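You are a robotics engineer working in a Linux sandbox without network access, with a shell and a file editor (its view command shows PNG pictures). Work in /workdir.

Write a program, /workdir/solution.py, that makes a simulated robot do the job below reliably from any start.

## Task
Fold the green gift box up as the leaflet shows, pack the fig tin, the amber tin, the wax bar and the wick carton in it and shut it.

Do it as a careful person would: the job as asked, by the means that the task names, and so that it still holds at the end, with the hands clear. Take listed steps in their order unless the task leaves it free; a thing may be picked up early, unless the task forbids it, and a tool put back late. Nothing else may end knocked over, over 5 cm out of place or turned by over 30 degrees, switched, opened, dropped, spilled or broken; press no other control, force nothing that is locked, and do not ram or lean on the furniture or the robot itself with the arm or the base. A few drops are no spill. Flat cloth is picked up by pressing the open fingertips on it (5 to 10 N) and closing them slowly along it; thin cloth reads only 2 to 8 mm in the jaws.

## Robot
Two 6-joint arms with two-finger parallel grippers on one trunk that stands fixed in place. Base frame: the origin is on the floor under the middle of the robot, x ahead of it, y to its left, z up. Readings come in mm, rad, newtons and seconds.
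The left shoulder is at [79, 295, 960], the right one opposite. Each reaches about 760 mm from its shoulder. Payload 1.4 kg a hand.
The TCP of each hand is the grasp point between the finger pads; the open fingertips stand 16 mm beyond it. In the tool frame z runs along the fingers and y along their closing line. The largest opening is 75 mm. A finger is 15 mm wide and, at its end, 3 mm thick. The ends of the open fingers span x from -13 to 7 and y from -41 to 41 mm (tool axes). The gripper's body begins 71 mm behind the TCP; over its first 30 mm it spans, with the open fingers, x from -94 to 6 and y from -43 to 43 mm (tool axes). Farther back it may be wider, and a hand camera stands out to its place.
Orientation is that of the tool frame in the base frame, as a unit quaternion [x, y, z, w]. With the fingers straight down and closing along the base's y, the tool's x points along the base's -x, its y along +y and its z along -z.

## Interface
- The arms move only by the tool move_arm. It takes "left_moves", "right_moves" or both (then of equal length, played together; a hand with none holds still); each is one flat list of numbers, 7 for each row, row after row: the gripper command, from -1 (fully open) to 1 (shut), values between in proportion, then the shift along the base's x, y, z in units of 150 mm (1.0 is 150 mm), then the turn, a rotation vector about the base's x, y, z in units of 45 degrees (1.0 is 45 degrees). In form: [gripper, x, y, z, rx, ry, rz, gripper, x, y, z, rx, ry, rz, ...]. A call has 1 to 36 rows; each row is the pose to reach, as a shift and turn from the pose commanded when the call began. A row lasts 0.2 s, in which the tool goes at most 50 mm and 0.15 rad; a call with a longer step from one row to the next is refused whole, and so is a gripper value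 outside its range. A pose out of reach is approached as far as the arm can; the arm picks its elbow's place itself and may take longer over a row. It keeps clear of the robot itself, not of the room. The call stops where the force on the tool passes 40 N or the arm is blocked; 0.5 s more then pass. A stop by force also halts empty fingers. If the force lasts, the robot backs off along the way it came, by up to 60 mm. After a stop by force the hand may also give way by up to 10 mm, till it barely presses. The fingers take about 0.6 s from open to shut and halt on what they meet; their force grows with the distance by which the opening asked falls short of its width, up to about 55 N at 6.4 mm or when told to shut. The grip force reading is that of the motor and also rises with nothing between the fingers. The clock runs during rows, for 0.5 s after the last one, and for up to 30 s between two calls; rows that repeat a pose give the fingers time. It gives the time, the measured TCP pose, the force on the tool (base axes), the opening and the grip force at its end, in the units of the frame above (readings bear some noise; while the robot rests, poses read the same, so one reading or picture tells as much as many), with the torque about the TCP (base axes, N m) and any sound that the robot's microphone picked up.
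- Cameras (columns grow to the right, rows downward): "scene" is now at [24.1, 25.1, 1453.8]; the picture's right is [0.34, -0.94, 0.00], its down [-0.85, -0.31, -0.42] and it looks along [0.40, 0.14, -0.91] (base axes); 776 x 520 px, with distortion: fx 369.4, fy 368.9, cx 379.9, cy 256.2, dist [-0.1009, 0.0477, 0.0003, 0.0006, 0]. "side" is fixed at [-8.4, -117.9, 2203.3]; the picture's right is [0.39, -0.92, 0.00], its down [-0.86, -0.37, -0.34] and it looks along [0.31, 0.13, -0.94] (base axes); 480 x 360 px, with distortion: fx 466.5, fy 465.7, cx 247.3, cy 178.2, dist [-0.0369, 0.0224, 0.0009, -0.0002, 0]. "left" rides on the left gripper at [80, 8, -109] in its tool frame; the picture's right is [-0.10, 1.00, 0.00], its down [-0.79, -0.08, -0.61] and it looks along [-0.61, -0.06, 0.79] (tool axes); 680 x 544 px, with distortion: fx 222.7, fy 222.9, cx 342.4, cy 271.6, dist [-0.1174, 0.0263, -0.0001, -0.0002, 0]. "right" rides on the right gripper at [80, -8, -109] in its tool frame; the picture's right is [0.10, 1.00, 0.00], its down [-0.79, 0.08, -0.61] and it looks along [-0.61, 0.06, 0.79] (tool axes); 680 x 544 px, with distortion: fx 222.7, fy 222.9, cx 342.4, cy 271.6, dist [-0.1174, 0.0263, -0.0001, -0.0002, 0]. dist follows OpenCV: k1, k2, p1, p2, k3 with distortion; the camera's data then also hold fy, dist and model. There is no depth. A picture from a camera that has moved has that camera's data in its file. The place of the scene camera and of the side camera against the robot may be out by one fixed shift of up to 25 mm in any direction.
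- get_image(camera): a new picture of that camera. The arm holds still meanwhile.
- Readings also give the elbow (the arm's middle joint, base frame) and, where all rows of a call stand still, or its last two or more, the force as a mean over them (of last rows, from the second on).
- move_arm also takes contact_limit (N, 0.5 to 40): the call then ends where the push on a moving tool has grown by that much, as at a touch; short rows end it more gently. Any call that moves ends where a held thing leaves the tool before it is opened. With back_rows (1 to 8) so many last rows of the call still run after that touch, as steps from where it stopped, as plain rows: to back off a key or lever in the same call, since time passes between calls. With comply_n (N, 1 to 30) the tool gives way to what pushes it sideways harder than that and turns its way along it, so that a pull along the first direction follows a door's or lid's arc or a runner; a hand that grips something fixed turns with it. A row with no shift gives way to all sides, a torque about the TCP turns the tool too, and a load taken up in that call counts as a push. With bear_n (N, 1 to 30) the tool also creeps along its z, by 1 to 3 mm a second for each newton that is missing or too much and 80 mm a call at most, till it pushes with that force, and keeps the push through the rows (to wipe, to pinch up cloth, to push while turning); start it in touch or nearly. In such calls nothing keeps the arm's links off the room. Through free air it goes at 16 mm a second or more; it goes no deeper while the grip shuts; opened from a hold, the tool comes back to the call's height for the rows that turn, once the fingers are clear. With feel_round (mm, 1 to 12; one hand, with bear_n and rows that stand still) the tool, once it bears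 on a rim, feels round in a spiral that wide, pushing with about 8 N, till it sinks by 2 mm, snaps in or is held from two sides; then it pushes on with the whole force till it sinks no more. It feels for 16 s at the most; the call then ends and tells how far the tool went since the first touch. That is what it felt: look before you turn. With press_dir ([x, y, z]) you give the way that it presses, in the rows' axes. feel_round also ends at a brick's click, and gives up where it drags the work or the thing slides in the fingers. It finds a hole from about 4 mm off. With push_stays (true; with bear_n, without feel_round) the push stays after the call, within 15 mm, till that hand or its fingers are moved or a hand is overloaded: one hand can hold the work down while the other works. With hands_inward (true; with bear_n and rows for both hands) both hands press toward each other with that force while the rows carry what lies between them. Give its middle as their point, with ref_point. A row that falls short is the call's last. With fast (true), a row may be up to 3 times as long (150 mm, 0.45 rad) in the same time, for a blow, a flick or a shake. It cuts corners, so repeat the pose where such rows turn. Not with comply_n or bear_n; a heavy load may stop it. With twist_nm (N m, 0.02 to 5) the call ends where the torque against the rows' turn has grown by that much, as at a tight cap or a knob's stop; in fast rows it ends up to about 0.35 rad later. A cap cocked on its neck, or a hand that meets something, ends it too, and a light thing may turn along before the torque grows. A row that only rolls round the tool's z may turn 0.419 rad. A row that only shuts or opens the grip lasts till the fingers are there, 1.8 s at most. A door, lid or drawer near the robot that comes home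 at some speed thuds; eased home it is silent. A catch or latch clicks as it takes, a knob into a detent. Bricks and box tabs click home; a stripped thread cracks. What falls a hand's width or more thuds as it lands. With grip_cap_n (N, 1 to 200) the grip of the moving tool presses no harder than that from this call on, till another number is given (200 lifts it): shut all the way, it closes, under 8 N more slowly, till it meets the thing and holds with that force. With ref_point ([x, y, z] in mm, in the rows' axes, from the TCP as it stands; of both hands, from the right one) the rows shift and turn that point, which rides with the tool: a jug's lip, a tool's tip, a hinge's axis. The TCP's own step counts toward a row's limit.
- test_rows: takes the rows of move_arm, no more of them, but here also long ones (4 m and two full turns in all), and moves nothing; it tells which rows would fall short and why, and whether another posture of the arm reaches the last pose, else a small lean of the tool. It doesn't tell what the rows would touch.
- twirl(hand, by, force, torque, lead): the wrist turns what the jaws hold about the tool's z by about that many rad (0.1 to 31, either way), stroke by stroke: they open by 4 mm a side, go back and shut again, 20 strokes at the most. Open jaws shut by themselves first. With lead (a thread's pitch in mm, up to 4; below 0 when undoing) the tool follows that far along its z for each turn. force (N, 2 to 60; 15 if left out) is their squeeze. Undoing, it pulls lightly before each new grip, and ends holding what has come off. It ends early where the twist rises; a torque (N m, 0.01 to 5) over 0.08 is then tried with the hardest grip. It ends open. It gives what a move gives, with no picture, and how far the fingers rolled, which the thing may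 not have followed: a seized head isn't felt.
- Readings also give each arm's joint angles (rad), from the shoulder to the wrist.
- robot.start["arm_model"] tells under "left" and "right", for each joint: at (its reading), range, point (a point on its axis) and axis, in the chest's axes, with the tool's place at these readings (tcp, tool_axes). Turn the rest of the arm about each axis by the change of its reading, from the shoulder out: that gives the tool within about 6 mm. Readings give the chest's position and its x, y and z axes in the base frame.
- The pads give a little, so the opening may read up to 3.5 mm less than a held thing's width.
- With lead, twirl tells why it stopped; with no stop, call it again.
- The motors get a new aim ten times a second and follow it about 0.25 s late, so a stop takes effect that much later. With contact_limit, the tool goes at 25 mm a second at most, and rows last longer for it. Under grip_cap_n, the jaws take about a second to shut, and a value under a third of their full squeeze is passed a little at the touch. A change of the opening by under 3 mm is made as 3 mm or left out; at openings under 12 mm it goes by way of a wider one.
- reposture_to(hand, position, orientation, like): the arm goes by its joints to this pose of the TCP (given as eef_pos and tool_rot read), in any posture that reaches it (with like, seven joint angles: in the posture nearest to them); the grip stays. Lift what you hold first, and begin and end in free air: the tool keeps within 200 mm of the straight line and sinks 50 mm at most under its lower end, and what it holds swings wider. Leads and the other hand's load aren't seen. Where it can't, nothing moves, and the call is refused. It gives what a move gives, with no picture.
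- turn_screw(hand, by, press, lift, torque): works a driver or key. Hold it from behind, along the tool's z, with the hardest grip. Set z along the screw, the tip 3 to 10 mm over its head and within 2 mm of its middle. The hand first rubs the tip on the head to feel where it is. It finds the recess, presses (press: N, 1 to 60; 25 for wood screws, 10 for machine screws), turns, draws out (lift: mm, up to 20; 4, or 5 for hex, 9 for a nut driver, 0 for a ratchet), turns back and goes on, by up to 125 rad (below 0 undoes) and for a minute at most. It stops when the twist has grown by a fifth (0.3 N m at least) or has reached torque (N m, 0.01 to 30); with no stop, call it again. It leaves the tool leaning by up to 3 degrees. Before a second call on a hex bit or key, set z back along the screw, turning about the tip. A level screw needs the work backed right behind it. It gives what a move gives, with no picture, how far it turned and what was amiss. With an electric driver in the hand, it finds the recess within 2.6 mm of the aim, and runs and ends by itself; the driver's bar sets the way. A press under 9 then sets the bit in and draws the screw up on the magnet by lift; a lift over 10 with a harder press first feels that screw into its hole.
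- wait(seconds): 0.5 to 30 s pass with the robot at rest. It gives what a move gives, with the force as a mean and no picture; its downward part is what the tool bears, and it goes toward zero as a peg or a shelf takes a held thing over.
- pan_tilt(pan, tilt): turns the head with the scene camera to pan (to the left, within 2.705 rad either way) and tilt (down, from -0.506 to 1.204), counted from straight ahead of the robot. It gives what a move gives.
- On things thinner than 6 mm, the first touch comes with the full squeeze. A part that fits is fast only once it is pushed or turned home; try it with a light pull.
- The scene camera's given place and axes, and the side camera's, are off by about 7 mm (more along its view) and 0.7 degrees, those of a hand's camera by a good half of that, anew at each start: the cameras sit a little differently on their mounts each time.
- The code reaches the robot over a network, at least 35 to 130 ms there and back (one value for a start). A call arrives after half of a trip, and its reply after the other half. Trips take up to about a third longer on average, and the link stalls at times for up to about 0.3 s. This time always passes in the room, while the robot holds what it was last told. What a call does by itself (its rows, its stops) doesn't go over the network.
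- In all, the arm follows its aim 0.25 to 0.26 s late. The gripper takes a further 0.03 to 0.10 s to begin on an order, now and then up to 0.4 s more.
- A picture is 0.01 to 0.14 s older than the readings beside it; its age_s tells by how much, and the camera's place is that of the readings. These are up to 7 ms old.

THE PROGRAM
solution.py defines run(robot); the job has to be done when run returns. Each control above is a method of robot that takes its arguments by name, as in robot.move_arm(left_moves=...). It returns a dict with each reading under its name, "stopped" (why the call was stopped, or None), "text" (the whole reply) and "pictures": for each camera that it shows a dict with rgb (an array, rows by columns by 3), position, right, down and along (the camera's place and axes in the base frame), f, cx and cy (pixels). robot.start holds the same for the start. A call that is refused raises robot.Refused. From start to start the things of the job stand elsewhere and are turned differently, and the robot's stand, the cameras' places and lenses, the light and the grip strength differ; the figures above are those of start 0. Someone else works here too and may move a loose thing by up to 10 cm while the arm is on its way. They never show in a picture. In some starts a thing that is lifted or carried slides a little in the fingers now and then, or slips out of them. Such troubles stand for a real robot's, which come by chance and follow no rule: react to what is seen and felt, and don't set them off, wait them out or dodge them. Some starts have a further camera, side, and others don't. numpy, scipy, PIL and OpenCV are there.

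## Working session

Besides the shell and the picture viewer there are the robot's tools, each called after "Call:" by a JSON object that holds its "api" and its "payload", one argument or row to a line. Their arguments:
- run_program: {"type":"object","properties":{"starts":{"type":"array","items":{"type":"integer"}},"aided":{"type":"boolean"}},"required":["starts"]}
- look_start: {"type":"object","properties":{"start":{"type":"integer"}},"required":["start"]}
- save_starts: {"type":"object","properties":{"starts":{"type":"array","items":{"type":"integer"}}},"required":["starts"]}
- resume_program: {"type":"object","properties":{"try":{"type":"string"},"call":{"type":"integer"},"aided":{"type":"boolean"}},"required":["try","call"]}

Start 0 reads:
t: 0.0
left_eef_pos: [328.2, 219.3, 951.7]
left_tool_rot: [0.0, 1.0, -0.003, 0.001]
left_ft_force: [-0.1, 0.5, 0.5]
left_wrist_torque: [-0.02, -0.02, 0.02]
left_grip_width: 75.0
left_grip_force: 0.0
left_joint angles: [0.25, 0.195, 0.0, 1.723, 1.222, 1.566, 0.25]
left_elbow: [129.0, 282.1, 1219.1]
right_eef_pos: [355.0, -480.9, 952.2]
right_tool_rot: [0.003, 1.0, -0.01, 0.003]
right_ft_force: [0.0, 0.4, -0.8]
right_wrist_torque: [0.02, 0.01, 0.01]
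right_grip_width: 75.0
right_grip_force: 0.1
right_joint angles: [-0.483, 0.426, 0.0, 1.417, 1.286, 1.587, -0.48]
right_elbow: [174.1, -360.0, 1199.9]
chest position: [0.1, 0.0, 960.0]
chest axes: [[1.0, 0.0, 0.0], [0.0, 1.0, 0.0], [0.0, 0.0, 1.0]]
head pan, tilt: [0.344, 1.136]
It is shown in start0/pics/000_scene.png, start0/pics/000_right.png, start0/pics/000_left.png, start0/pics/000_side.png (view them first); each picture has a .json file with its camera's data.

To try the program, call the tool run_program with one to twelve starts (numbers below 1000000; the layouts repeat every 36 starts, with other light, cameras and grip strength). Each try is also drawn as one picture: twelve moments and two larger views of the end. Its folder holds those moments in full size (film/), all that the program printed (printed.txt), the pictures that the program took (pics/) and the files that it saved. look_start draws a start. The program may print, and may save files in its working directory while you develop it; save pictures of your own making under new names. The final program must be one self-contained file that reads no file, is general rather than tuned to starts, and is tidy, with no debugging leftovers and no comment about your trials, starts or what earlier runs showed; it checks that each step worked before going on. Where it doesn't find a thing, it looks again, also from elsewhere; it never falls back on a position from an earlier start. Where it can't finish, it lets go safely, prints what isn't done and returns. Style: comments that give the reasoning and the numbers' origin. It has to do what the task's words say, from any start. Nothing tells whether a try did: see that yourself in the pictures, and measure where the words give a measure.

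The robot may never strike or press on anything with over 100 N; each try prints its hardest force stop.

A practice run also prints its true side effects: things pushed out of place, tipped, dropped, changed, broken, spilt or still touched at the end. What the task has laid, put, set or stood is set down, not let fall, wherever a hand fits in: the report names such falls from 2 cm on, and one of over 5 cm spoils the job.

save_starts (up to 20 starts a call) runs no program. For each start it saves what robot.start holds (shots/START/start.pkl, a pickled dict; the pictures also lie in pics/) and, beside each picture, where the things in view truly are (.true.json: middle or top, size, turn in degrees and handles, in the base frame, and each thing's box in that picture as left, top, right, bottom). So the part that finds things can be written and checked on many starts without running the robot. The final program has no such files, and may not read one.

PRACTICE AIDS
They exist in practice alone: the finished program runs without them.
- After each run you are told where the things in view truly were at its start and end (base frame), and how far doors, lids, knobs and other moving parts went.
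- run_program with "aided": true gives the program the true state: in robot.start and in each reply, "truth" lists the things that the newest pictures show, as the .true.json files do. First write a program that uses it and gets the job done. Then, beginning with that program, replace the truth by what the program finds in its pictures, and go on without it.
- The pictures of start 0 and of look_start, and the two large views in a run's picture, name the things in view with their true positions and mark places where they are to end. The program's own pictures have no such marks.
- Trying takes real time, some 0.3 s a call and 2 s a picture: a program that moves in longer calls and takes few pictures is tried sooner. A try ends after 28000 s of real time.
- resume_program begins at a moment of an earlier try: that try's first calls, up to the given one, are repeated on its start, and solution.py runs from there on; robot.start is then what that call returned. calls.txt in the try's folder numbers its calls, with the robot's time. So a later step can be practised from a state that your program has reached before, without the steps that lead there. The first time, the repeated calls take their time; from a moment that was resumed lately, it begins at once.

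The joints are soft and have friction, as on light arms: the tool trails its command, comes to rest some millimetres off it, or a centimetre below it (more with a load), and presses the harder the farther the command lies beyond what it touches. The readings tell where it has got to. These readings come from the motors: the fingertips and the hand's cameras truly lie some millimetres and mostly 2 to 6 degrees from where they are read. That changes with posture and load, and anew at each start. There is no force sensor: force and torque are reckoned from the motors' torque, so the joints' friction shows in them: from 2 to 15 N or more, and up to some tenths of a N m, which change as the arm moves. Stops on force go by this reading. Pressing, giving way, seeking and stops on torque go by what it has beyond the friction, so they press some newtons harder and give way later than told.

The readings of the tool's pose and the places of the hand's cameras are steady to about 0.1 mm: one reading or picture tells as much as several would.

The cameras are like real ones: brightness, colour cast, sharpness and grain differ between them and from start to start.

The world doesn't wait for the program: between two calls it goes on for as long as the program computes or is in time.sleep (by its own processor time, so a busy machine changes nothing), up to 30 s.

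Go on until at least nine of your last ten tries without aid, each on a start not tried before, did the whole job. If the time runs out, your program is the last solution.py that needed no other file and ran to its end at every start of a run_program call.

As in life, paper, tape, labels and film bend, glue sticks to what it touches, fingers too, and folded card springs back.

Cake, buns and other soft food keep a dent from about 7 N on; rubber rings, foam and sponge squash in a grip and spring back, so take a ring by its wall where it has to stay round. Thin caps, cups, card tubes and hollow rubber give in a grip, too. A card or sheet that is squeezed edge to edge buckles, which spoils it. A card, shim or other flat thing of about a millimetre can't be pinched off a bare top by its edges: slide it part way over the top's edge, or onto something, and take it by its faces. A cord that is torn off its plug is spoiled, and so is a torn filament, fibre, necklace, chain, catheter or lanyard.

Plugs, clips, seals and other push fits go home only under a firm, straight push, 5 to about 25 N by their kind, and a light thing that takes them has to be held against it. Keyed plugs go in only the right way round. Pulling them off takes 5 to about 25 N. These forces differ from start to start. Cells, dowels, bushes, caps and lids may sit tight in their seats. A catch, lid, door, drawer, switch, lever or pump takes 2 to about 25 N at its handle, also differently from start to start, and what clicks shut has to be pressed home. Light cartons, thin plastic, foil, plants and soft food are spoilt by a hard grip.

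```bash
cd /workdir; ls -laR . | head -60; for f in start0/pics/*.json; do echo $f; cat $f; echo; done; nproc; free -g; python3 -c "import numpy, scipy, cv2; print(numpy.__version__, scipy.__version__, cv2.__version__)"; pip list 2>/dev/null
```

```text
.:
total 16
drwxr-xr-x  4 agent agent 4096 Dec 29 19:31 .
drwxr-xr-x 22 root  root  4096 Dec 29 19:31 ..
drwxr-xr-x  2 agent agent 4096 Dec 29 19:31 pics
drwxr-xr-x  3 agent agent 4096 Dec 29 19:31 start0

./pics:
total 8
drwxr-xr-x 2 agent agent 4096 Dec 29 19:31 .
drwxr-xr-x 4 agent agent 4096 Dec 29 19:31 ..

./start0:
total 12
drwxr-xr-x 3 agent agent 4096 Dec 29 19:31 .
drwxr-xr-x 4 agent agent 4096 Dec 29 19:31 ..
drwxr-xr-x 2 agent agent 4096 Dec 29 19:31 pics

./start0/pics:
total 1936
drwxr-xr-x 2 agent agent   4096 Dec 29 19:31 .
drwxr-xr-x 3 agent agent   4096 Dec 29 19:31 ..
-rw-r--r-- 1 agent agent    275 Jan  1  1970 000_left.json
-rw-r--r-- 1 agent agent 499363 Jan  1  1970 000_left.png
-rw-r--r-- 1 agent agent    278 Jan  1  1970 000_right.json
-rw-r--r-- 1 agent agent 535810 Jan  1  1970 000_right.png
-rw-r--r-- 1 agent agent    271 Jan  1  1970 000_scene.json
-rw-r--r-- 1 agent agent 606169 Jan  1  1970 000_scene.png
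-rw-r--r-- 1 agent agent    274 Jan  1  1970 000_side.json
-rw-r--r-- 1 agent agent 312832 Jan  1  1970 000_side.png
start0/pics/000_left.json
{"position": [248.9, 227.4, 1061.1], "right": [0.0978, 0.9951, -0.0057], "down": [0.7867, -0.0738, 0.613], "along": [0.6097, -0.0644, -0.79], "f": 222.7, "cx": 342.4, "cy": 271.6, "fy": 222.9, "dist": [-0.1174, 0.0263, -0.0001, -0.0002, 0], "model": "radial", "age_s": 0.121}
start0/pics/000_right.json
{"position": [274.6, -486.0, 1061.8], "right": [-0.0931, 0.9954, -0.0197], "down": [0.7848, 0.0856, 0.6138], "along": [0.6126, 0.0417, -0.7892], "f": 222.7, "cx": 342.4, "cy": 271.6, "fy": 222.9, "dist": [-0.1174, 0.0263, -0.0001, -0.0002, 0], "model": "radial", "age_s": 0.107}
start0/pics/000_scene.json
{"position": [24.1, 25.1, 1453.8], "right": [0.337, -0.9415, 0.0], "down": [-0.8543, -0.3057, -0.4204], "along": [0.3958, 0.1416, -0.9074], "f": 369.4, "cx": 379.9, "cy": 256.2, "fy": 368.9, "dist": [-0.1009, 0.0477, 0.0003, 0.0006, 0], "model": "radial", "age_s": 0.127}
start0/pics/000_side.json
{"position": [-8.4, -117.9, 2203.3], "right": [0.3945, -0.9189, 0.0], "down": [-0.864, -0.3709, -0.3404], "along": [0.3128, 0.1343, -0.9403], "f": 466.5, "cx": 247.3, "cy": 178.2, "fy": 465.7, "dist": [-0.0369, 0.0224, 0.0009, -0.0002, 0], "model": "radial", "age_s": 0.109}
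2
               total        used        free      shared  buff/cache   available
Mem:               3           0           3           0           0           3
Swap:              0           0           0
2.3.5 1.16.1 4.12.0
```

View /workdir/start0/pics/000_scene.png

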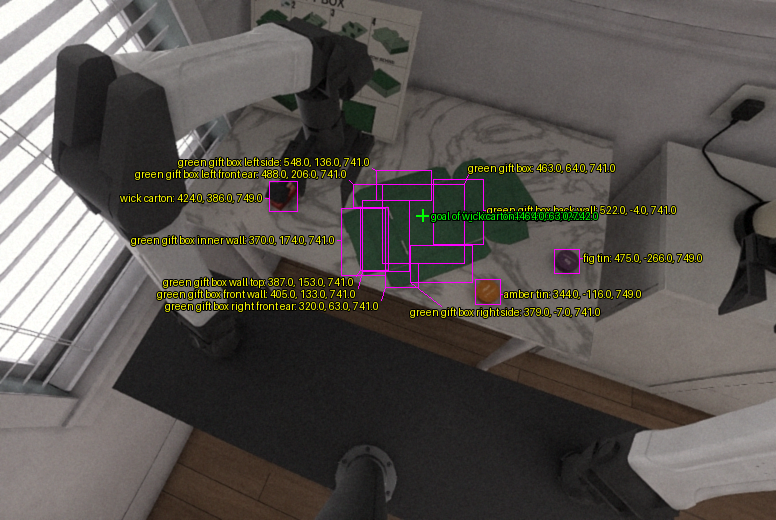

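View /workdir/start0/pics/000_right.png

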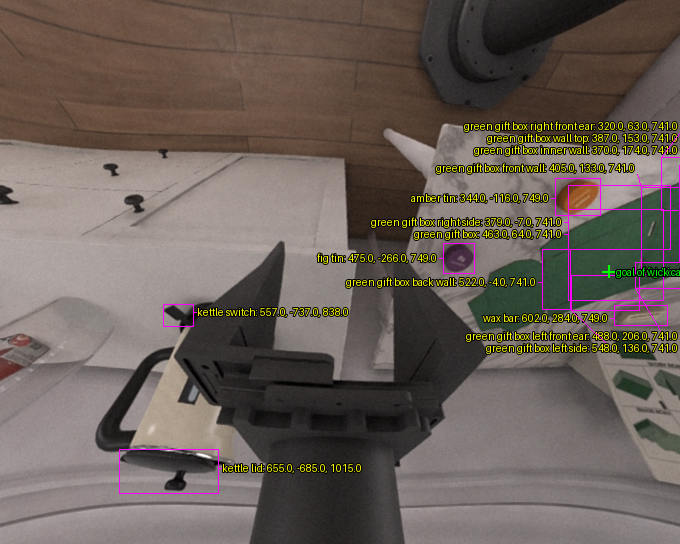

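View /workdir/start0/pics/000_left.png

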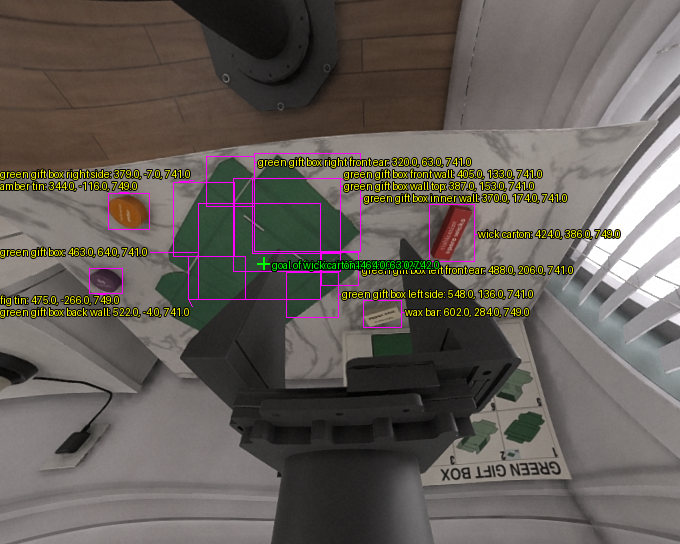

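View /workdir/start0/pics/000_side.png

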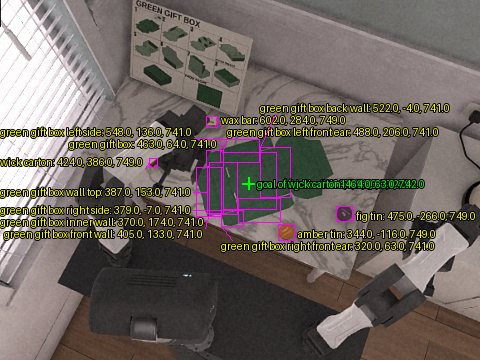

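Call:
{"api": "save_starts", "payload": {
  "starts": [0,1,2,3,4,5,6,7,8,9,10,11,12,13,14,15,16,17]
}}

```text
shots/0: start.pkl, pics/000_scene.true.json, pics/000_right.true.json, pics/000_left.true.json, pics/000_side.true.json
shots/1: start.pkl, pics/000_scene.true.json, pics/000_right.true.json, pics/000_left.true.json, pics/000_side.true.json
shots/2: start.pkl, pics/000_scene.true.json, pics/000_right.true.json, pics/000_left.true.json, pics/000_side.true.json
shots/3: start.pkl, pics/000_scene.true.json, pics/000_right.true.json, pics/000_left.true.json, pics/000_side.true.json
shots/4: start.pkl, pics/000_scene.true.json, pics/000_right.true.json, pics/000_left.true.json, pics/000_side.true.json
shots/5: start.pkl, pics/000_scene.true.json, pics/000_right.true.json, pics/000_left.true.json, pics/000_side.true.json
shots/6: start.pkl, pics/000_scene.true.json, pics/000_right.true.json, pics/000_left.true.json, pics/000_side.true.json
shots/7: start.pkl, pics/000_scene.true.json, pics/000_right.true.json, pics/000_left.true.json, pics/000_side.true.json
shots/8: start.pkl, pics/000_scene.true.json, pics/000_right.true.json, pics/000_left.true.json, pics/000_side.true.json
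shots/9: start.pkl, pics/000_scene.true.json, pics/000_right.true.json, pics/000_left.true.json, pics/000_side.true.json
shots/10: start.pkl, pics/000_scene.true.json, pics/000_right.true.json, pics/000_left.true.json, pics/000_side.true.json
shots/11: start.pkl, pics/000_scene.true.json, pics/000_right.true.json, pics/000_left.true.json, pics/000_side.true.json
shots/12: start.pkl, pics/000_scene.true.json, pics/000_right.true.json, pics/000_left.true.json, pics/000_side.true.json
shots/13: start.pkl, pics/000_scene.true.json, pics/000_right.true.json, pics/000_left.true.json, pics/000_side.true.json
shots/14: start.pkl, pics/000_scene.true.json, pics/000_right.true.json, pics/000_left.true.json, pics/000_side.true.json
shots/15: start.pkl, pics/000_scene.true.json, pics/000_right.true.json, pics/000_left.true.json, pics/000_side.true.json
shots/16: start.pkl, pics/000_scene.true.json, pics/000_right.true.json, pics/000_left.true.json, pics/000_side.true.json
shots/17: start.pkl, pics/000_scene.true.json, pics/000_right.true.json, pics/000_left.true.json, pics/000_side.true.json
```

Call:
{"api": "save_starts", "payload": {
  "starts": [18,19,20,21,22,23,24,25,26,27,28,29,30,31,32,33,34,35]
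}}

```text
shots/18: start.pkl, pics/000_scene.true.json, pics/000_right.true.json, pics/000_left.true.json, pics/000_side.true.json
shots/19: start.pkl, pics/000_scene.true.json, pics/000_right.true.json, pics/000_left.true.json, pics/000_side.true.json
shots/20: start.pkl, pics/000_scene.true.json, pics/000_right.true.json, pics/000_left.true.json, pics/000_side.true.json
shots/21: start.pkl, pics/000_scene.true.json, pics/000_right.true.json, pics/000_left.true.json, pics/000_side.true.json
shots/22: start.pkl, pics/000_scene.true.json, pics/000_right.true.json, pics/000_left.true.json, pics/000_side.true.json
shots/23: start.pkl, pics/000_scene.true.json, pics/000_right.true.json, pics/000_left.true.json, pics/000_side.true.json
shots/24: start.pkl, pics/000_scene.true.json, pics/000_right.true.json, pics/000_left.true.json, pics/000_side.true.json
shots/25: start.pkl, pics/000_scene.true.json, pics/000_right.true.json, pics/000_left.true.json, pics/000_side.true.json
shots/26: start.pkl, pics/000_scene.true.json, pics/000_right.true.json, pics/000_left.true.json, pics/000_side.true.json
shots/27: start.pkl, pics/000_scene.true.json, pics/000_right.true.json, pics/000_left.true.json, pics/000_side.true.json
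shots/28: start.pkl, pics/000_scene.true.json, pics/000_right.true.json, pics/000_left.true.json, pics/000_side.true.json
shots/29: start.pkl, pics/000_scene.true.json, pics/000_right.true.json, pics/000_left.true.json, pics/000_side.true.json
shots/30: start.pkl, pics/000_scene.true.json, pics/000_right.true.json, pics/000_left.true.json, pics/000_side.true.json
shots/31: start.pkl, pics/000_scene.true.json, pics/000_right.true.json, pics/000_left.true.json, pics/000_side.true.json
shots/32: start.pkl, pics/000_scene.true.json, pics/000_right.true.json, pics/000_left.true.json, pics/000_side.true.json
shots/33: start.pkl, pics/000_scene.true.json, pics/000_right.true.json, pics/000_left.true.json, pics/000_side.true.json
shots/34: start.pkl, pics/000_scene.true.json, pics/000_right.true.json, pics/000_left.true.json, pics/000_side.true.json
shots/35: start.pkl, pics/000_scene.true.json, pics/000_right.true.json, pics/000_left.true.json, pics/000_side.true.json
```

```bash
cd /workdir; ls shots/0 shots/0/pics; cat shots/0/pics/000_scene.true.json; echo; python3 -c "
import pickle
s=pickle.load(open('shots/0/start.pkl','rb'))
for k,v in s.items():
    if k=='pictures':
        for c,p in v.items(): print(c,{a:(b if a!='rgb' else b.shape) for a,b in p.items()})
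    else: print(k,':',v)
"; which gcc g++ cc; python3 -V; python3 -c "import mujoco"; python3 -c "import matplotlib"; python3 -c "import numba"
```

```text
shots/0:
pics
start.pkl

shots/0/pics:
000_left.json
000_left.png
000_left.true.json
000_right.json
000_right.png
000_right.true.json
000_scene.json
000_scene.png
000_scene.true.json
000_side.json
000_side.png
000_side.true.json
{"time_s": 0.0, "things": [{"name": "green gift box", "centre": [463.0, 64.0, 741.0], "size": [172.0, 131.0, 2.0], "yaw": -139.0, "tilt": 0, "foot_top_z": [740.0, 742.0], "box": [382, 184, 464, 263]}, {"name": "fig tin", "centre": [475.0, -266.0, 749.0], "size": [49.0, 49.0, 19.0], "yaw": -104.0, "tilt": 0, "foot_top_z": [740.0, 759.0], "box": [554, 249, 579, 273]}, {"name": "green gift box inside", "top": [464.0, 63.0, 742.0], "size": [146.0, 96.0], "yaw": -139.0}, {"name": "amber tin", "centre": [344.0, -116.0, 749.0], "size": [49.0, 49.0, 19.0], "yaw": 149.0, "tilt": 0, "foot_top_z": [740.0, 759.0], "box": [475, 279, 500, 304]}, {"name": "wax bar", "centre": [602.0, 284.0, 749.0], "size": [70.0, 36.0, 18.0], "yaw": -70.0, "tilt": 0, "foot_top_z": [740.0, 758.0]}, {"name": "wick carton", "centre": [424.0, 386.0, 749.0], "size": [88.0, 30.0, 18.0], "yaw": 168.0, "tilt": 0, "foot_top_z": [740.0, 758.0], "box": [269, 181, 297, 211]}, {"name": "green gift box inner wall", "centre": [370.0, 174.0, 741.0], "handles": [[360.0, 186.0, 741.0]], "moves": "turns", "axis": [0.76, 0.65, 0.0], "pivot": [386.0, 156.0, 741.0], "now": -0.0, "shut_open": [90.0, 0.0], "box": [341, 208, 385, 275]}, {"name": "green gift box wall top", "centre": [387.0, 153.0, 741.0], "moves": "turns", "axis": [0.76, 0.65, 0.0], "pivot": [389.0, 151.0, 741.0], "now": -0.0, "shut_open": [90.0, 0.0], "box": [360, 207, 388, 270]},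 {"name": "green gift box front wall", "centre": [405.0, 133.0, 741.0], "moves": "turns", "axis": [0.76, 0.65, 0.0], "pivot": [421.0, 114.0, 741.0], "now": -0.0, "shut_open": [90.0, 0.0], "box": [362, 200, 409, 271]}, {"name": "green gift box right front ear", "centre": [320.0, 63.0, 741.0], "handles": [[308.0, 83.0, 741.0]], "moves": "turns", "axis": [0.76, 0.65, 0.0], "pivot": [338.0, 40.0, 741.0], "now": -0.0, "shut_open": [90.0, 0.0], "box": [385, 263, 418, 287]}, {"name": "green gift box left front ear", "centre": [488.0, 206.0, 741.0], "handles": [[465.0, 217.0, 741.0]], "moves": "turns", "axis": [0.76, 0.65, 0.0], "pivot": [507.0, 184.0, 741.0], "now": -0.0, "shut_open": [90.0, 0.0], "box": [353, 184, 382, 207]}, {"name": "green gift box right side", "centre": [379.0, -7.0, 741.0], "moves": "turns", "axis": [-0.65, 0.76, 0.0], "pivot": [398.0, 8.0, 741.0], "now": -0.0, "shut_open": [90.0, 0.0], "box": [410, 245, 472, 282]}, {"name": "green gift box left side", "centre": [548.0, 136.0, 741.0], "moves": "turns", "axis": [0.65, -0.76, 0.0], "pivot": [529.0, 120.0, 741.0], "now": -0.0, "shut_open": [90.0, 0.0], "box": [376, 170, 431, 200]}, {"name": "kettle switch", "centre": [557.0, -737.0, 838.0], "handles": [[553.0, -740.0, 842.0]], "moves": "turns", "axis": [0.5, -0.87, 0.0], "pivot": [591.0, -718.0, 838.0], "now": 0.0, "shut_open": [0.0, 14.0]}, {"name": "green gift box back wall", "centre": [522.0, -4.0, 741.0], "moves": "turns", "axis": [-0.76, -0.65, 0.0], "pivot": [506.0, 15.0, 741.0], "now": -0.0, "shut_open": [90.0, 0.0], "box": [433, 179, 483, 244]}, {"name": "kettle lid", "centre": [655.0, -685.0, 1015.0], "handles": [[654.0, -669.0, 1038.0]], "moves": "turns", "axis": [1.0, 0.0, 0.0], "pivot": [654.0, -744.0, 1015.0], "now": -0.0, "shut_open": [0.0, 82.0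]}]}
stopped : None
text : t: 0.0
left_eef_pos: [328.2, 219.3, 951.7]
left_tool_rot: [0.0, 1.0, -0.003, 0.001]
left_ft_force: [-0.1, 0.5, 0.5]
left_wrist_torque: [-0.02, -0.02, 0.02]
left_grip_width: 75.0
left_grip_force: 0.0
left_joint angles: [0.25, 0.195, 0.0, 1.723, 1.222, 1.566, 0.25]
left_elbow: [129.0, 282.1, 1219.1]
right_eef_pos: [355.0, -480.9, 952.2]
right_tool_rot: [0.003, 1.0, -0.01, 0.003]
right_ft_force: [0.0, 0.4, -0.8]
right_wrist_torque: [0.02, 0.01, 0.01]
right_grip_width: 75.0
right_grip_force: 0.1
right_joint angles: [-0.483, 0.426, 0.0, 1.417, 1.286, 1.587, -0.48]
right_elbow: [174.1, -360.0, 1199.9]
chest position: [0.1, 0.0, 960.0]
chest axes: [[1.0, 0.0, 0.0], [0.0, 1.0, 0.0], [0.0, 0.0, 1.0]]
head pan, tilt: [0.344, 1.136]
t : 0.0
left_eef_pos : [328.2, 219.3, 951.7]
left_tool_rot : [0.0, 1.0, -0.003, 0.001]
left_ft_force : [-0.1, 0.5, 0.5]
left_wrist_torque : [-0.02, -0.02, 0.02]
left_grip_width : 75.0
left_grip_force : 0.0
left_joint angles : [0.25, 0.195, 0.0, 1.723, 1.222, 1.566, 0.25]
left_elbow : [129.0, 282.1, 1219.1]
right_eef_pos : [355.0, -480.9, 952.2]
right_tool_rot : [0.003, 1.0, -0.01, 0.003]
right_ft_force : [0.0, 0.4, -0.8]
right_wrist_torque : [0.02, 0.01, 0.01]
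right_grip_width : 75.0
right_grip_force : 0.1
right_joint angles : [-0.483, 0.426, 0.0, 1.417, 1.286, 1.587, -0.48]
right_elbow : [174.1, -360.0, 1199.9]
chest position : [0.1, 0.0, 960.0]
chest axes : [[1.0, 0.0, 0.0], [0.0, 1.0, 0.0], [0.0, 0.0, 1.0]]
head pan, tilt : [0.344, 1.136]
scene {'position': array([  24.1,   25.1, 1453.8]), 'right': array([ 0.337 , -0.9415,  0.    ]), 'down': array([-0.8543, -0.3057, -0.4204]), 'along': array([ 0.3958,  0.1416, -0.9074]), 'f': 369.4, 'cx': 379.9, 'cy': 256.2, 'fy': 368.9, 'dist': array([-0.1009,  0.0477,  0.0003,  0.0006,  0.    ]), 'model': 'radial', 'age_s': 0.127, 'rgb': (520, 776, 3)}
right {'position': array([ 274.6, -486. , 1061.8]), 'right': array([-0.0931,  0.9954, -0.0197]), 'down': array([0.7848, 0.0856, 0.6138]), 'along': array([ 0.6126,  0.0417, -0.7892]), 'f': 222.7, 'cx': 342.4, 'cy': 271.6, 'fy': 222.9, 'dist': array([-1.174e-01,  2.630e-02, -1.000e-04, -2.000e-04,  0.000e+00]), 'model': 'radial', 'age_s': 0.107, 'rgb': (544, 680, 3)}
left {'position': array([ 248.9,  227.4, 1061.1]), 'right': array([ 0.0978,  0.9951, -0.0057]), 'down': array([ 0.7867, -0.0738,  0.613 ]), 'along': array([ 0.6097, -0.0644, -0.79  ]), 'f': 222.7, 'cx': 342.4, 'cy': 271.6, 'fy': 222.9, 'dist': array([-1.174e-01,  2.630e-02, -1.000e-04, -2.000e-04,  0.000e+00]), 'model': 'radial', 'age_s': 0.121, 'rgb': (544, 680, 3)}
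side {'position': array([  -8.4, -117.9, 2203.3]), 'right': array([ 0.3945, -0.9189,  0.    ]), 'down': array([-0.864 , -0.3709, -0.3404]), 'along': array([ 0.3128,  0.1343, -0.9403]), 'f': 466.5, 'cx': 247.3, 'cy': 178.2, 'fy': 465.7, 'dist': array([-0.0369,  0.0224,  0.0009, -0.0002,  0.    ]), 'model': 'radial', 'age_s': 0.109, 'rgb': (360, 480, 3)}
arm_model : {'left': {'at': [0.25045, 0.1946, 0.0, 1.72299, 1.22121, 1.56539, 0.24958], 'range': [[-2.58309, 3.01942], [-1.53589, 2.05949], [0.0, 0.0], [0.03491, 3.05433], [-1.53589, 1.53589], [0.03491, 3.10669], [-2.05949, 2.05949]], 'point': [[60.0, 300.0, -40.9], [79.4, 295.0, 0.0], [79.4, 295.0, 0.0], [128.9, 282.4, 259.0], [371.8, 220.2, 232.2], [410.3, 210.4, 158.3], [372.1, 220.0, 122.9]], 'axis': [[0.0, 0.0, -1.0], [0.2478, 0.9688, 0.0], [0.0, 0.0, 0.0], [0.2478, 0.9688, 0.0], [0.2478, 0.9688, 0.0], [0.9688, -0.2478, 0.0028], [-0.0014, 0.0059, 1.0]], 'slides': [False, False, False, False, False, False, False], 'tcp': [328.3, 219.3, -8.2], 'tool_axes': [[-1.0, 0.0007, -0.0014], [0.0007, 1.0, -0.0059], [0.0014, -0.0059, -1.0]]}, 'right': {'at': [-0.48415, 0.42569, 0.0, 1.41668, 1.28596, 1.58563, -0.47909], 'range': [[-2.58309, 3.01942], [-1.53589, 2.05949], [0.0, 0.0], [0.03491, 3.05433], [-1.53589, 1.53589], [0.03491, 3.10669], [-2.05949, 2.05949]], 'point': [[60.0, -300.0, -40.9], [77.7, -309.3, 0.0], [77.7, -309.3, 0.0], [174.2, -360.0, 240.4], [397.3, -477.4, 232.5], [433.2, -496.2, 159.1], [398.4, -478.5, 123.2]], 'axis': [[0.0, 0.0, 1.0], [0.4654, 0.8851, 0.0], [0.0, 0.0, 0.0], [0.4654, 0.8851, 0.0], [0.4654, 0.8851, 0.0], [-0.885, 0.4654, -0.0133], [0.0049, -0.0194, -0.9998]], 'slides': [False, False, False, False, False, False, False], 'tcp': [355.0, -480.9, -8.0], 'tool_axes': [[-1.0, 0.005, -0.005], [0.0051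, 0.9998, -0.0193], [0.0049, -0.0194, -0.9998]]}}
Python 3.13.15which: no gcc in (/usr/local/sbin:/usr/local/bin:/usr/sbin:/usr/bin:/sbin:/bin)
which: no g++ in (/usr/local/sbin:/usr/local/bin:/usr/sbin:/usr/bin:/sbin:/bin)
which: no cc in (/usr/local/sbin:/usr/local/bin:/usr/sbin:/usr/bin:/sbin:/bin)
Traceback (most recent call last):
  File "<string>", line 1, in <module>
    import matplotlib
ModuleNotFoundError: No module named 'matplotlib'
Traceback (most recent call last):
  File "<string>", line 1, in <module>
    import numba
ModuleNotFoundError: No module named 'numba'
```

```bash
cd /workdir; mkdir -p tmp; cat > tmp/mont.py <<'E'
import pickle, numpy as np, cv2, sys
def load(i): return pickle.load(open(f'/workdir/shots/{i}/start.pkl','rb'))
for k in range(3):
    ims=[]
    for i in range(k*12,k*12+12):
        s=load(i); im=s['pictures']['scene']['rgb'].copy()
        im=cv2.resize(im,(582,390),interpolation=cv2.INTER_AREA)
        cv2.putText(im,str(i),(5,25),0,0.9,(255,255,0),2)
        ims.append(im)
    M=np.vstack([np.hstack(ims[r*3:r*3+3]) for r in range(4)])
    cv2.imwrite(f'/workdir/tmp/mont{k}.png',M[...,::-1])
E
python3 tmp/mont.py
python3 - <<'E'
import json,glob,pickle,numpy as np
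for i in range(36):
    th={}
    for f in glob.glob(f'/workdir/shots/{i}/pics/*.true.json'):
        for t in json.load(open(f))['things']: th[t['name']]=t
    s=pickle.load(open(f'/workdir/shots/{i}/start.pkl','rb'))
    b=th['green gift box']
    print(i,b['centre'],b['size'],b['yaw'],th['green gift box inside']['size'],[ (n[:4],[int(v) for v in th[n]['centre'][:2]],int(th[n]['yaw'])) for n in ['fig tin','amber tin','wax bar','wick carton'] if n in th], s['chest position'])
    print('     ',[th[n]['size'] for n in ['fig tin','amber tin','wax bar','wick carton'] if n in th],[n for n in th if not n.startswith('green') and n not in ['fig tin','amber tin','wax bar','wick carton']])
E
```

```text
0 [463.0, 64.0, 741.0] [172.0, 131.0, 2.0] -139.0 [146.0, 96.0] [('fig ', [475, -266], -104), ('ambe', [344, -116], 149), ('wax ', [602, 284], -70), ('wick', [424, 386], 168)] [0.1, 0.0, 960.0]
      [[49.0, 49.0, 19.0], [49.0, 49.0, 19.0], [70.0, 36.0, 18.0], [88.0, 30.0, 18.0]] ['kettle switch', 'kettle lid']
1 [501.0, 145.0, 741.0] [172.0, 131.0, 2.0] 93.0 [146.0, 96.0] [('fig ', [377, -121], 73), ('ambe', [640, -79], 173), ('wax ', [594, 451], 24), ('wick', [465, 368], -61)] [-0.1, 0.1, 960.0]
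      [[49.0, 49.0, 19.0], [49.0, 49.0, 19.0], [70.0, 36.0, 18.0], [88.0, 30.0, 18.0]] ['slat twenty-nine of the second blind', 'slat thirty of the second blind', 'slat twenty-eight of the second blind', 'slat thirty-one of the second blind', 'slat twenty-seven of the second blind', 'slat thirty-two of the second blind']
2 [454.0, -44.0, 741.0] [172.0, 131.0, 2.0] -71.0 [146.0, 96.0] [('fig ', [352, -303], -64), ('ambe', [723, -170], -81), ('wax ', [444, 307], 156), ('wick', [388, 174], -46)] [0.0, 0.0, 959.9]
      [[49.0, 49.0, 19.0], [49.0, 49.0, 19.0], [70.0, 36.0, 18.0], [88.0, 30.0, 18.0]] []
3 [465.0, -108.0, 741.0] [172.0, 131.0, 2.0] -93.0 [146.0, 96.0] [('fig ', [721, -292], -63), ('ambe', [493, -373], 46), ('wax ', [359, 144], 155), ('wick', [522, 118], 65)] [0.1, -0.2, 959.9]
      [[49.0, 49.0, 19.0], [49.0, 49.0, 19.0], [70.0, 36.0, 18.0], [88.0, 30.0, 18.0]] ['slat thirty of the second blind', 'slat twenty-nine of the second blind', 'slat thirty-one of the second blind', 'slat twenty-eight of the second blind', 'slat thirty-two of the second blind', 'slat twenty-seven of the second blind', 'slat thirty-three of the second blind', 'slat thirty-four of the second blind', 'slat thirty-five of the second blind']
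4 [315.0, -25.0, 741.0] [172.0, 131.0, 2.0] -67.0 [146.0, 96.0] [('fig ', [580, -297], -171), ('ambe', [396, -219], -125), ('wax ', [302, 232], 153), ('wick', [486, 304], 164)] [-0.0, 0.1, 960.0]
      [[49.0, 49.0, 19.0], [49.0, 49.0, 19.0], [70.0, 36.0, 18.0], [88.0, 30.0, 18.0]] []
5 [393.0, 10.0, 741.0] [172.0, 131.0, 2.0] -87.0 [146.0, 96.0] [('fig ', [394, -256], -8), ('ambe', [289, -238], 72), ('wax ', [336, 375], -24), ('wick', [324, 214], -25)] [-0.1, 0.0, 960.0]
      [[49.0, 49.0, 19.0], [49.0, 49.0, 19.0], [70.0, 36.0, 18.0], [88.0, 30.0, 18.0]] []
6 [452.0, 56.0, 741.0] [172.0, 131.0, 2.0] -96.0 [146.0, 96.0] [('fig ', [293, -136], -91), ('ambe', [443, -251], -137), ('wax ', [427, 352], -59), ('wick', [290, 281], 99)] [0.1, 0.2, 960.0]
      [[49.0, 49.0, 19.0], [49.0, 49.0, 19.0], [70.0, 36.0, 18.0], [88.0, 30.0, 18.0]] []
7 [319.0, 57.0, 741.0] [172.0, 131.0, 2.0] -84.0 [146.0, 96.0] [('fig ', [292, -195], 154), ('ambe', [441, -216], 28), ('wax ', [503, 298], 22), ('wick', [368, 387], 40)] [-0.0, -0.0, 959.8]
      [[49.0, 49.0, 19.0], [49.0, 49.0, 19.0], [70.0, 36.0, 18.0], [88.0, 30.0, 18.0]] []
8 [397.0, -114.0, 741.0] [172.0, 131.0, 2.0] -101.0 [146.0, 96.0] [('fig ', [461, -307], 156), ('ambe', [269, -334], 68), ('wax ', [468, 130], 54), ('wick', [256, 108], 127)] [-0.2, 0.0, 959.9]
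      [[49.0, 49.0, 19.0], [49.0, 49.0, 19.0], [70.0, 36.0, 18.0], [88.0, 30.0, 18.0]] ['slat thirty of the second blind', 'slat twenty-nine of the second blind', 'slat thirty-one of the second blind', 'slat twenty-eight of the second blind', 'slat thirty-two of the second blind', 'slat twenty-seven of the second blind', 'slat thirty-three of the second blind']
9 [320.0, -16.0, 741.0] [172.0, 131.0, 2.0] -79.0 [146.0, 96.0] [('fig ', [387, -310], 8), ('ambe', [301, -214], -139), ('wax ', [429, 226], -132), ('wick', [262, 250], -155)] [0.0, -0.0, 959.8]
      [[49.0, 49.0, 19.0], [49.0, 49.0, 19.0], [70.0, 36.0, 18.0], [88.0, 30.0, 18.0]] []
10 [457.0, 58.0, 741.0] [172.0, 131.0, 2.0] -80.0 [146.0, 96.0] [('fig ', [488, -224], 65), ('ambe', [647, -113], 134), ('wax ', [417, 336], -176), ('wick', [320, 345], -124)] [0.1, -0.1, 960.1]
      [[49.0, 49.0, 19.0], [49.0, 49.0, 19.0], [70.0, 36.0, 18.0], [88.0, 30.0, 18.0]] ['kettle switch']
11 [379.0, 68.0, 741.0] [172.0, 131.0, 2.0] -102.0 [146.0, 96.0] [('fig ', [268, -127], 0), ('ambe', [564, -144], 18), ('wax ', [339, 470], 93), ('wick', [288, 317], 162)] [-0.1, 0.1, 960.0]
      [[49.0, 49.0, 19.0], [49.0, 49.0, 19.0], [70.0, 36.0, 18.0], [88.0, 30.0, 18.0]] []
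12 [306.0, 8.0, 741.0] [172.0, 131.0, 2.0] -80.0 [146.0, 96.0] [('fig ', [417, -335], 17), ('ambe', [316, -292], 132), ('wax ', [323, 257], 58), ('wick', [495, 284], 50)] [0.1, 0.1, 959.9]
      [[49.0, 49.0, 19.0], [49.0, 49.0, 19.0], [70.0, 36.0, 18.0], [88.0, 30.0, 18.0]] []
13 [398.0, -27.0, 741.0] [172.0, 131.0, 2.0] -88.0 [146.0, 96.0] [('fig ', [269, -210], -6), ('ambe', [400, -235], 120), ('wax ', [327, 194], -88), ('wick', [246, 240], -96)] [-0.1, 0.1, 960.0]
      [[49.0, 49.0, 19.0], [49.0, 49.0, 19.0], [70.0, 36.0, 18.0], [88.0, 30.0, 18.0]] []
14 [351.0, -99.0, 741.0] [172.0, 131.0, 2.0] -70.0 [146.0, 96.0] [('fig ', [404, -367], -159), ('ambe', [526, -246], 140), ('wax ', [364, 99], -137), ('wick', [289, 230], 80)] [-0.1, -0.1, 959.9]
      [[49.0, 49.0, 19.0], [49.0, 49.0, 19.0], [70.0, 36.0, 18.0], [88.0, 30.0, 18.0]] []
15 [342.0, 50.0, 741.0] [172.0, 131.0, 2.0] -88.0 [146.0, 96.0] [('fig ', [387, -170], 158), ('ambe', [469, -124], -175), ('wax ', [257, 253], -176), ('wick', [392, 313], 117)] [-0.1, 0.1, 960.1]
      [[49.0, 49.0, 19.0], [49.0, 49.0, 19.0], [70.0, 36.0, 18.0], [88.0, 30.0, 18.0]] []
16 [298.0, 3.0, 741.0] [172.0, 131.0, 2.0] -74.0 [146.0, 96.0] [('fig ', [248, -263], -138), ('ambe', [372, -179], 29), ('wax ', [213, 371], -175), ('wick', [202, 237], 28)] [0.0, -0.0, 960.1]
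      [[49.0, 49.0, 19.0], [49.0, 49.0, 19.0], [70.0, 36.0, 18.0], [88.0, 30.0, 18.0]] []
17 [415.0, 56.0, 741.0] [172.0, 131.0, 2.0] -112.0 [146.0, 96.0] [('fig ', [305, -122], -154), ('ambe', [384, -151], 15), ('wax ', [336, 365], 157), ('wick', [479, 294], -37)] [0.0, -0.0, 960.0]
      [[49.0, 49.0, 19.0], [49.0, 49.0, 19.0], [70.0, 36.0, 18.0], [88.0, 30.0, 18.0]] []
18 [386.0, 77.0, 741.0] [172.0, 131.0, 2.0] -92.0 [146.0, 96.0] [('fig ', [326, -159], 58), ('ambe', [435, -139], 95), ('wax ', [374, 298], -134), ('wick', [276, 238], -136)] [-0.1, 0.1, 960.0]
      [[49.0, 49.0, 19.0], [49.0, 49.0, 19.0], [70.0, 36.0, 18.0], [88.0, 30.0, 18.0]] []
19 [364.0, 39.0, 741.0] [172.0, 131.0, 2.0] -107.0 [146.0, 96.0] [('fig ', [302, -190], 120), ('ambe', [475, -192], -87), ('wax ', [311, 248], -49), ('wick', [507, 198], -57)] [-0.0, -0.2, 960.0]
      [[49.0, 49.0, 19.0], [49.0, 49.0, 19.0], [70.0, 36.0, 18.0], [88.0, 30.0, 18.0]] []
20 [323.0, 45.0, 741.0] [172.0, 131.0, 2.0] -106.0 [146.0, 96.0] [('fig ', [428, -287], 23), ('ambe', [287, -215], -62), ('wax ', [255, 285], 102), ('wick', [428, 251], 115)] [0.1, -0.0, 959.9]
      [[49.0, 49.0, 19.0], [49.0, 49.0, 19.0], [70.0, 36.0, 18.0], [88.0, 30.0, 18.0]] []
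21 [395.0, 60.0, 741.0] [172.0, 131.0, 2.0] -103.0 [146.0, 96.0] [('fig ', [237, -218], 19), ('ambe', [343, -295], 112), ('wax ', [300, 270], 77), ('wick', [402, 315], -119)] [0.1, -0.1, 959.9]
      [[49.0, 49.0, 19.0], [49.0, 49.0, 19.0], [70.0, 36.0, 18.0], [88.0, 30.0, 18.0]] []
22 [306.0, 27.0, 741.0] [172.0, 131.0, 2.0] -98.0 [146.0, 96.0] [('fig ', [315, -177], 168), ('ambe', [424, -188], 153), ('wax ', [254, 294], 92), ('wick', [406, 246], -48)] [0.0, 0.1, 959.9]
      [[49.0, 49.0, 19.0], [49.0, 49.0, 19.0], [70.0, 36.0, 18.0], [88.0, 30.0, 18.0]] []
23 [373.0, 77.0, 741.0] [172.0, 131.0, 2.0] -109.0 [146.0, 96.0] [('fig ', [315, -168], 158), ('ambe', [454, -184], -106), ('wax ', [316, 431], 122), ('wick', [377, 311], 47)] [-0.0, 0.2, 960.1]
      [[49.0, 49.0, 19.0], [49.0, 49.0, 19.0], [70.0, 36.0, 18.0], [88.0, 30.0, 18.0]] []
24 [437.0, -11.0, 741.0] [172.0, 131.0, 2.0] -92.0 [146.0, 96.0] [('fig ', [429, -307], 133), ('ambe', [445, -209], 79), ('wax ', [291, 159], 69), ('wick', [415, 211], -148)] [0.0, -0.2, 960.1]
      [[49.0, 49.0, 19.0], [49.0, 49.0, 19.0], [70.0, 36.0, 18.0], [88.0, 30.0, 18.0]] []
25 [491.0, -64.0, 741.0] [172.0, 131.0, 2.0] -119.0 [146.0, 96.0] [('fig ', [358, -251], 62), ('ambe', [526, -277], -72), ('wax ', [401, 185], 63), ('wick', [515, 263], 163)] [0.2, 0.1, 960.0]
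      [[49.0, 49.0, 19.0], [49.0, 49.0, 19.0], [70.0, 36.0, 18.0], [88.0, 30.0, 18.0]] ['slat twenty-nine of the second blind', 'slat twenty-eight of the second blind', 'slat thirty of the second blind', 'slat twenty-seven of the second blind', 'slat thirty-one of the second blind', 'slat twenty-six of the second blind', 'slat thirty-two of the second blind', 'slat twenty-five of the second blind']
26 [360.0, -46.0, 741.0] [172.0, 131.0, 2.0] -103.0 [146.0, 96.0] [('fig ', [319, -230], -21), ('ambe', [403, -301], -26), ('wax ', [455, 212], 172), ('wick', [325, 269], -125)] [0.0, -0.0, 960.2]
      [[49.0, 49.0, 19.0], [49.0, 49.0, 19.0], [70.0, 36.0, 18.0], [88.0, 30.0, 18.0]] []
27 [432.0, 71.0, 741.0] [172.0, 131.0, 2.0] -103.0 [146.0, 96.0] [('fig ', [271, -104], 102), ('ambe', [440, -132], 4), ('wax ', [433, 386], -63), ('wick', [530, 305], -27)] [-0.0, 0.0, 960.0]
      [[49.0, 49.0, 19.0], [49.0, 49.0, 19.0], [70.0, 36.0, 18.0], [88.0, 30.0, 18.0]] []
28 [339.0, -6.0, 741.0] [172.0, 131.0, 2.0] -87.0 [146.0, 96.0] [('fig ', [263, -211], -106), ('ambe', [446, -319], 116), ('wax ', [510, 175], -177), ('wick', [431, 287], 124)] [0.1, -0.1, 959.9]
      [[49.0, 49.0, 19.0], [49.0, 49.0, 19.0], [70.0, 36.0, 18.0], [88.0, 30.0, 18.0]] []
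29 [399.0, -72.0, 741.0] [172.0, 131.0, 2.0] -107.0 [146.0, 96.0] [('fig ', [516, -299], -159), ('ambe', [415, -347], -84), ('wax ', [370, 173], -36), ('wick', [436, 281], 85)] [-0.1, -0.3, 960.0]
      [[49.0, 49.0, 19.0], [49.0, 49.0, 19.0], [70.0, 36.0, 18.0], [88.0, 30.0, 18.0]] []
30 [367.0, 93.0, 741.0] [172.0, 131.0, 2.0] -104.0 [146.0, 96.0] [('fig ', [348, -173], -103), ('ambe', [411, -255], -124), ('wax ', [328, 340], -132), ('wick', [509, 308], 108)] [-0.2, -0.1, 959.8]
      [[49.0, 49.0, 19.0], [49.0, 49.0, 19.0], [70.0, 36.0, 18.0], [88.0, 30.0, 18.0]] []
31 [276.0, 95.0, 741.0] [172.0, 131.0, 2.0] -95.0 [146.0, 96.0] [('fig ', [503, -169], 94), ('ambe', [329, -137], -133), ('wax ', [335, 291], -158), ('wick', [389, 442], 21)] [0.1, -0.2, 959.9]
      [[49.0, 49.0, 19.0], [49.0, 49.0, 19.0], [70.0, 36.0, 18.0], [88.0, 30.0, 18.0]] []
32 [343.0, 89.0, 741.0] [172.0, 131.0, 2.0] -107.0 [146.0, 96.0] [('fig ', [240, -102], -173), ('ambe', [400, -124], 41), ('wax ', [311, 317], -139), ('wick', [405, 367], -107)] [-0.1, 0.0, 960.1]
      [[49.0, 49.0, 19.0], [49.0, 49.0, 19.0], [70.0, 36.0, 18.0], [88.0, 30.0, 18.0]] []
33 [365.0, 79.0, 741.0] [172.0, 131.0, 2.0] -102.0 [146.0, 96.0] [('fig ', [279, -136], -155), ('ambe', [416, -173], -18), ('wax ', [393, 361], -48), ('wick', [209, 342], -98)] [-0.0, 0.0, 960.0]
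      [[49.0, 49.0, 19.0], [49.0, 49.0, 19.0], [70.0, 36.0, 18.0], [88.0, 30.0, 18.0]] []
34 [458.0, -110.0, 741.0] [172.0, 131.0, 2.0] -166.0 [146.0, 96.0] [('fig ', [257, -336], 17), ('ambe', [258, -132], 160), ('wax ', [351, 177], -89), ('wick', [291, 57], -150)] [-0.1, -0.1, 960.2]
      [[49.0, 49.0, 19.0], [49.0, 49.0, 19.0], [70.0, 36.0, 18.0], [88.0, 30.0, 18.0]] []
35 [454.0, 89.0, 741.0] [172.0, 131.0, 2.0] -120.0 [146.0, 96.0] [('fig ', [407, -217], -63), ('ambe', [541, -212], 147), ('wax ', [539, 276], -49), ('wick', [439, 425], 30)] [-0.1, 0.0, 960.1]
      [[49.0, 49.0, 19.0], [49.0, 49.0, 19.0], [70.0, 36.0, 18.0], [88.0, 30.0, 18.0]] []
```

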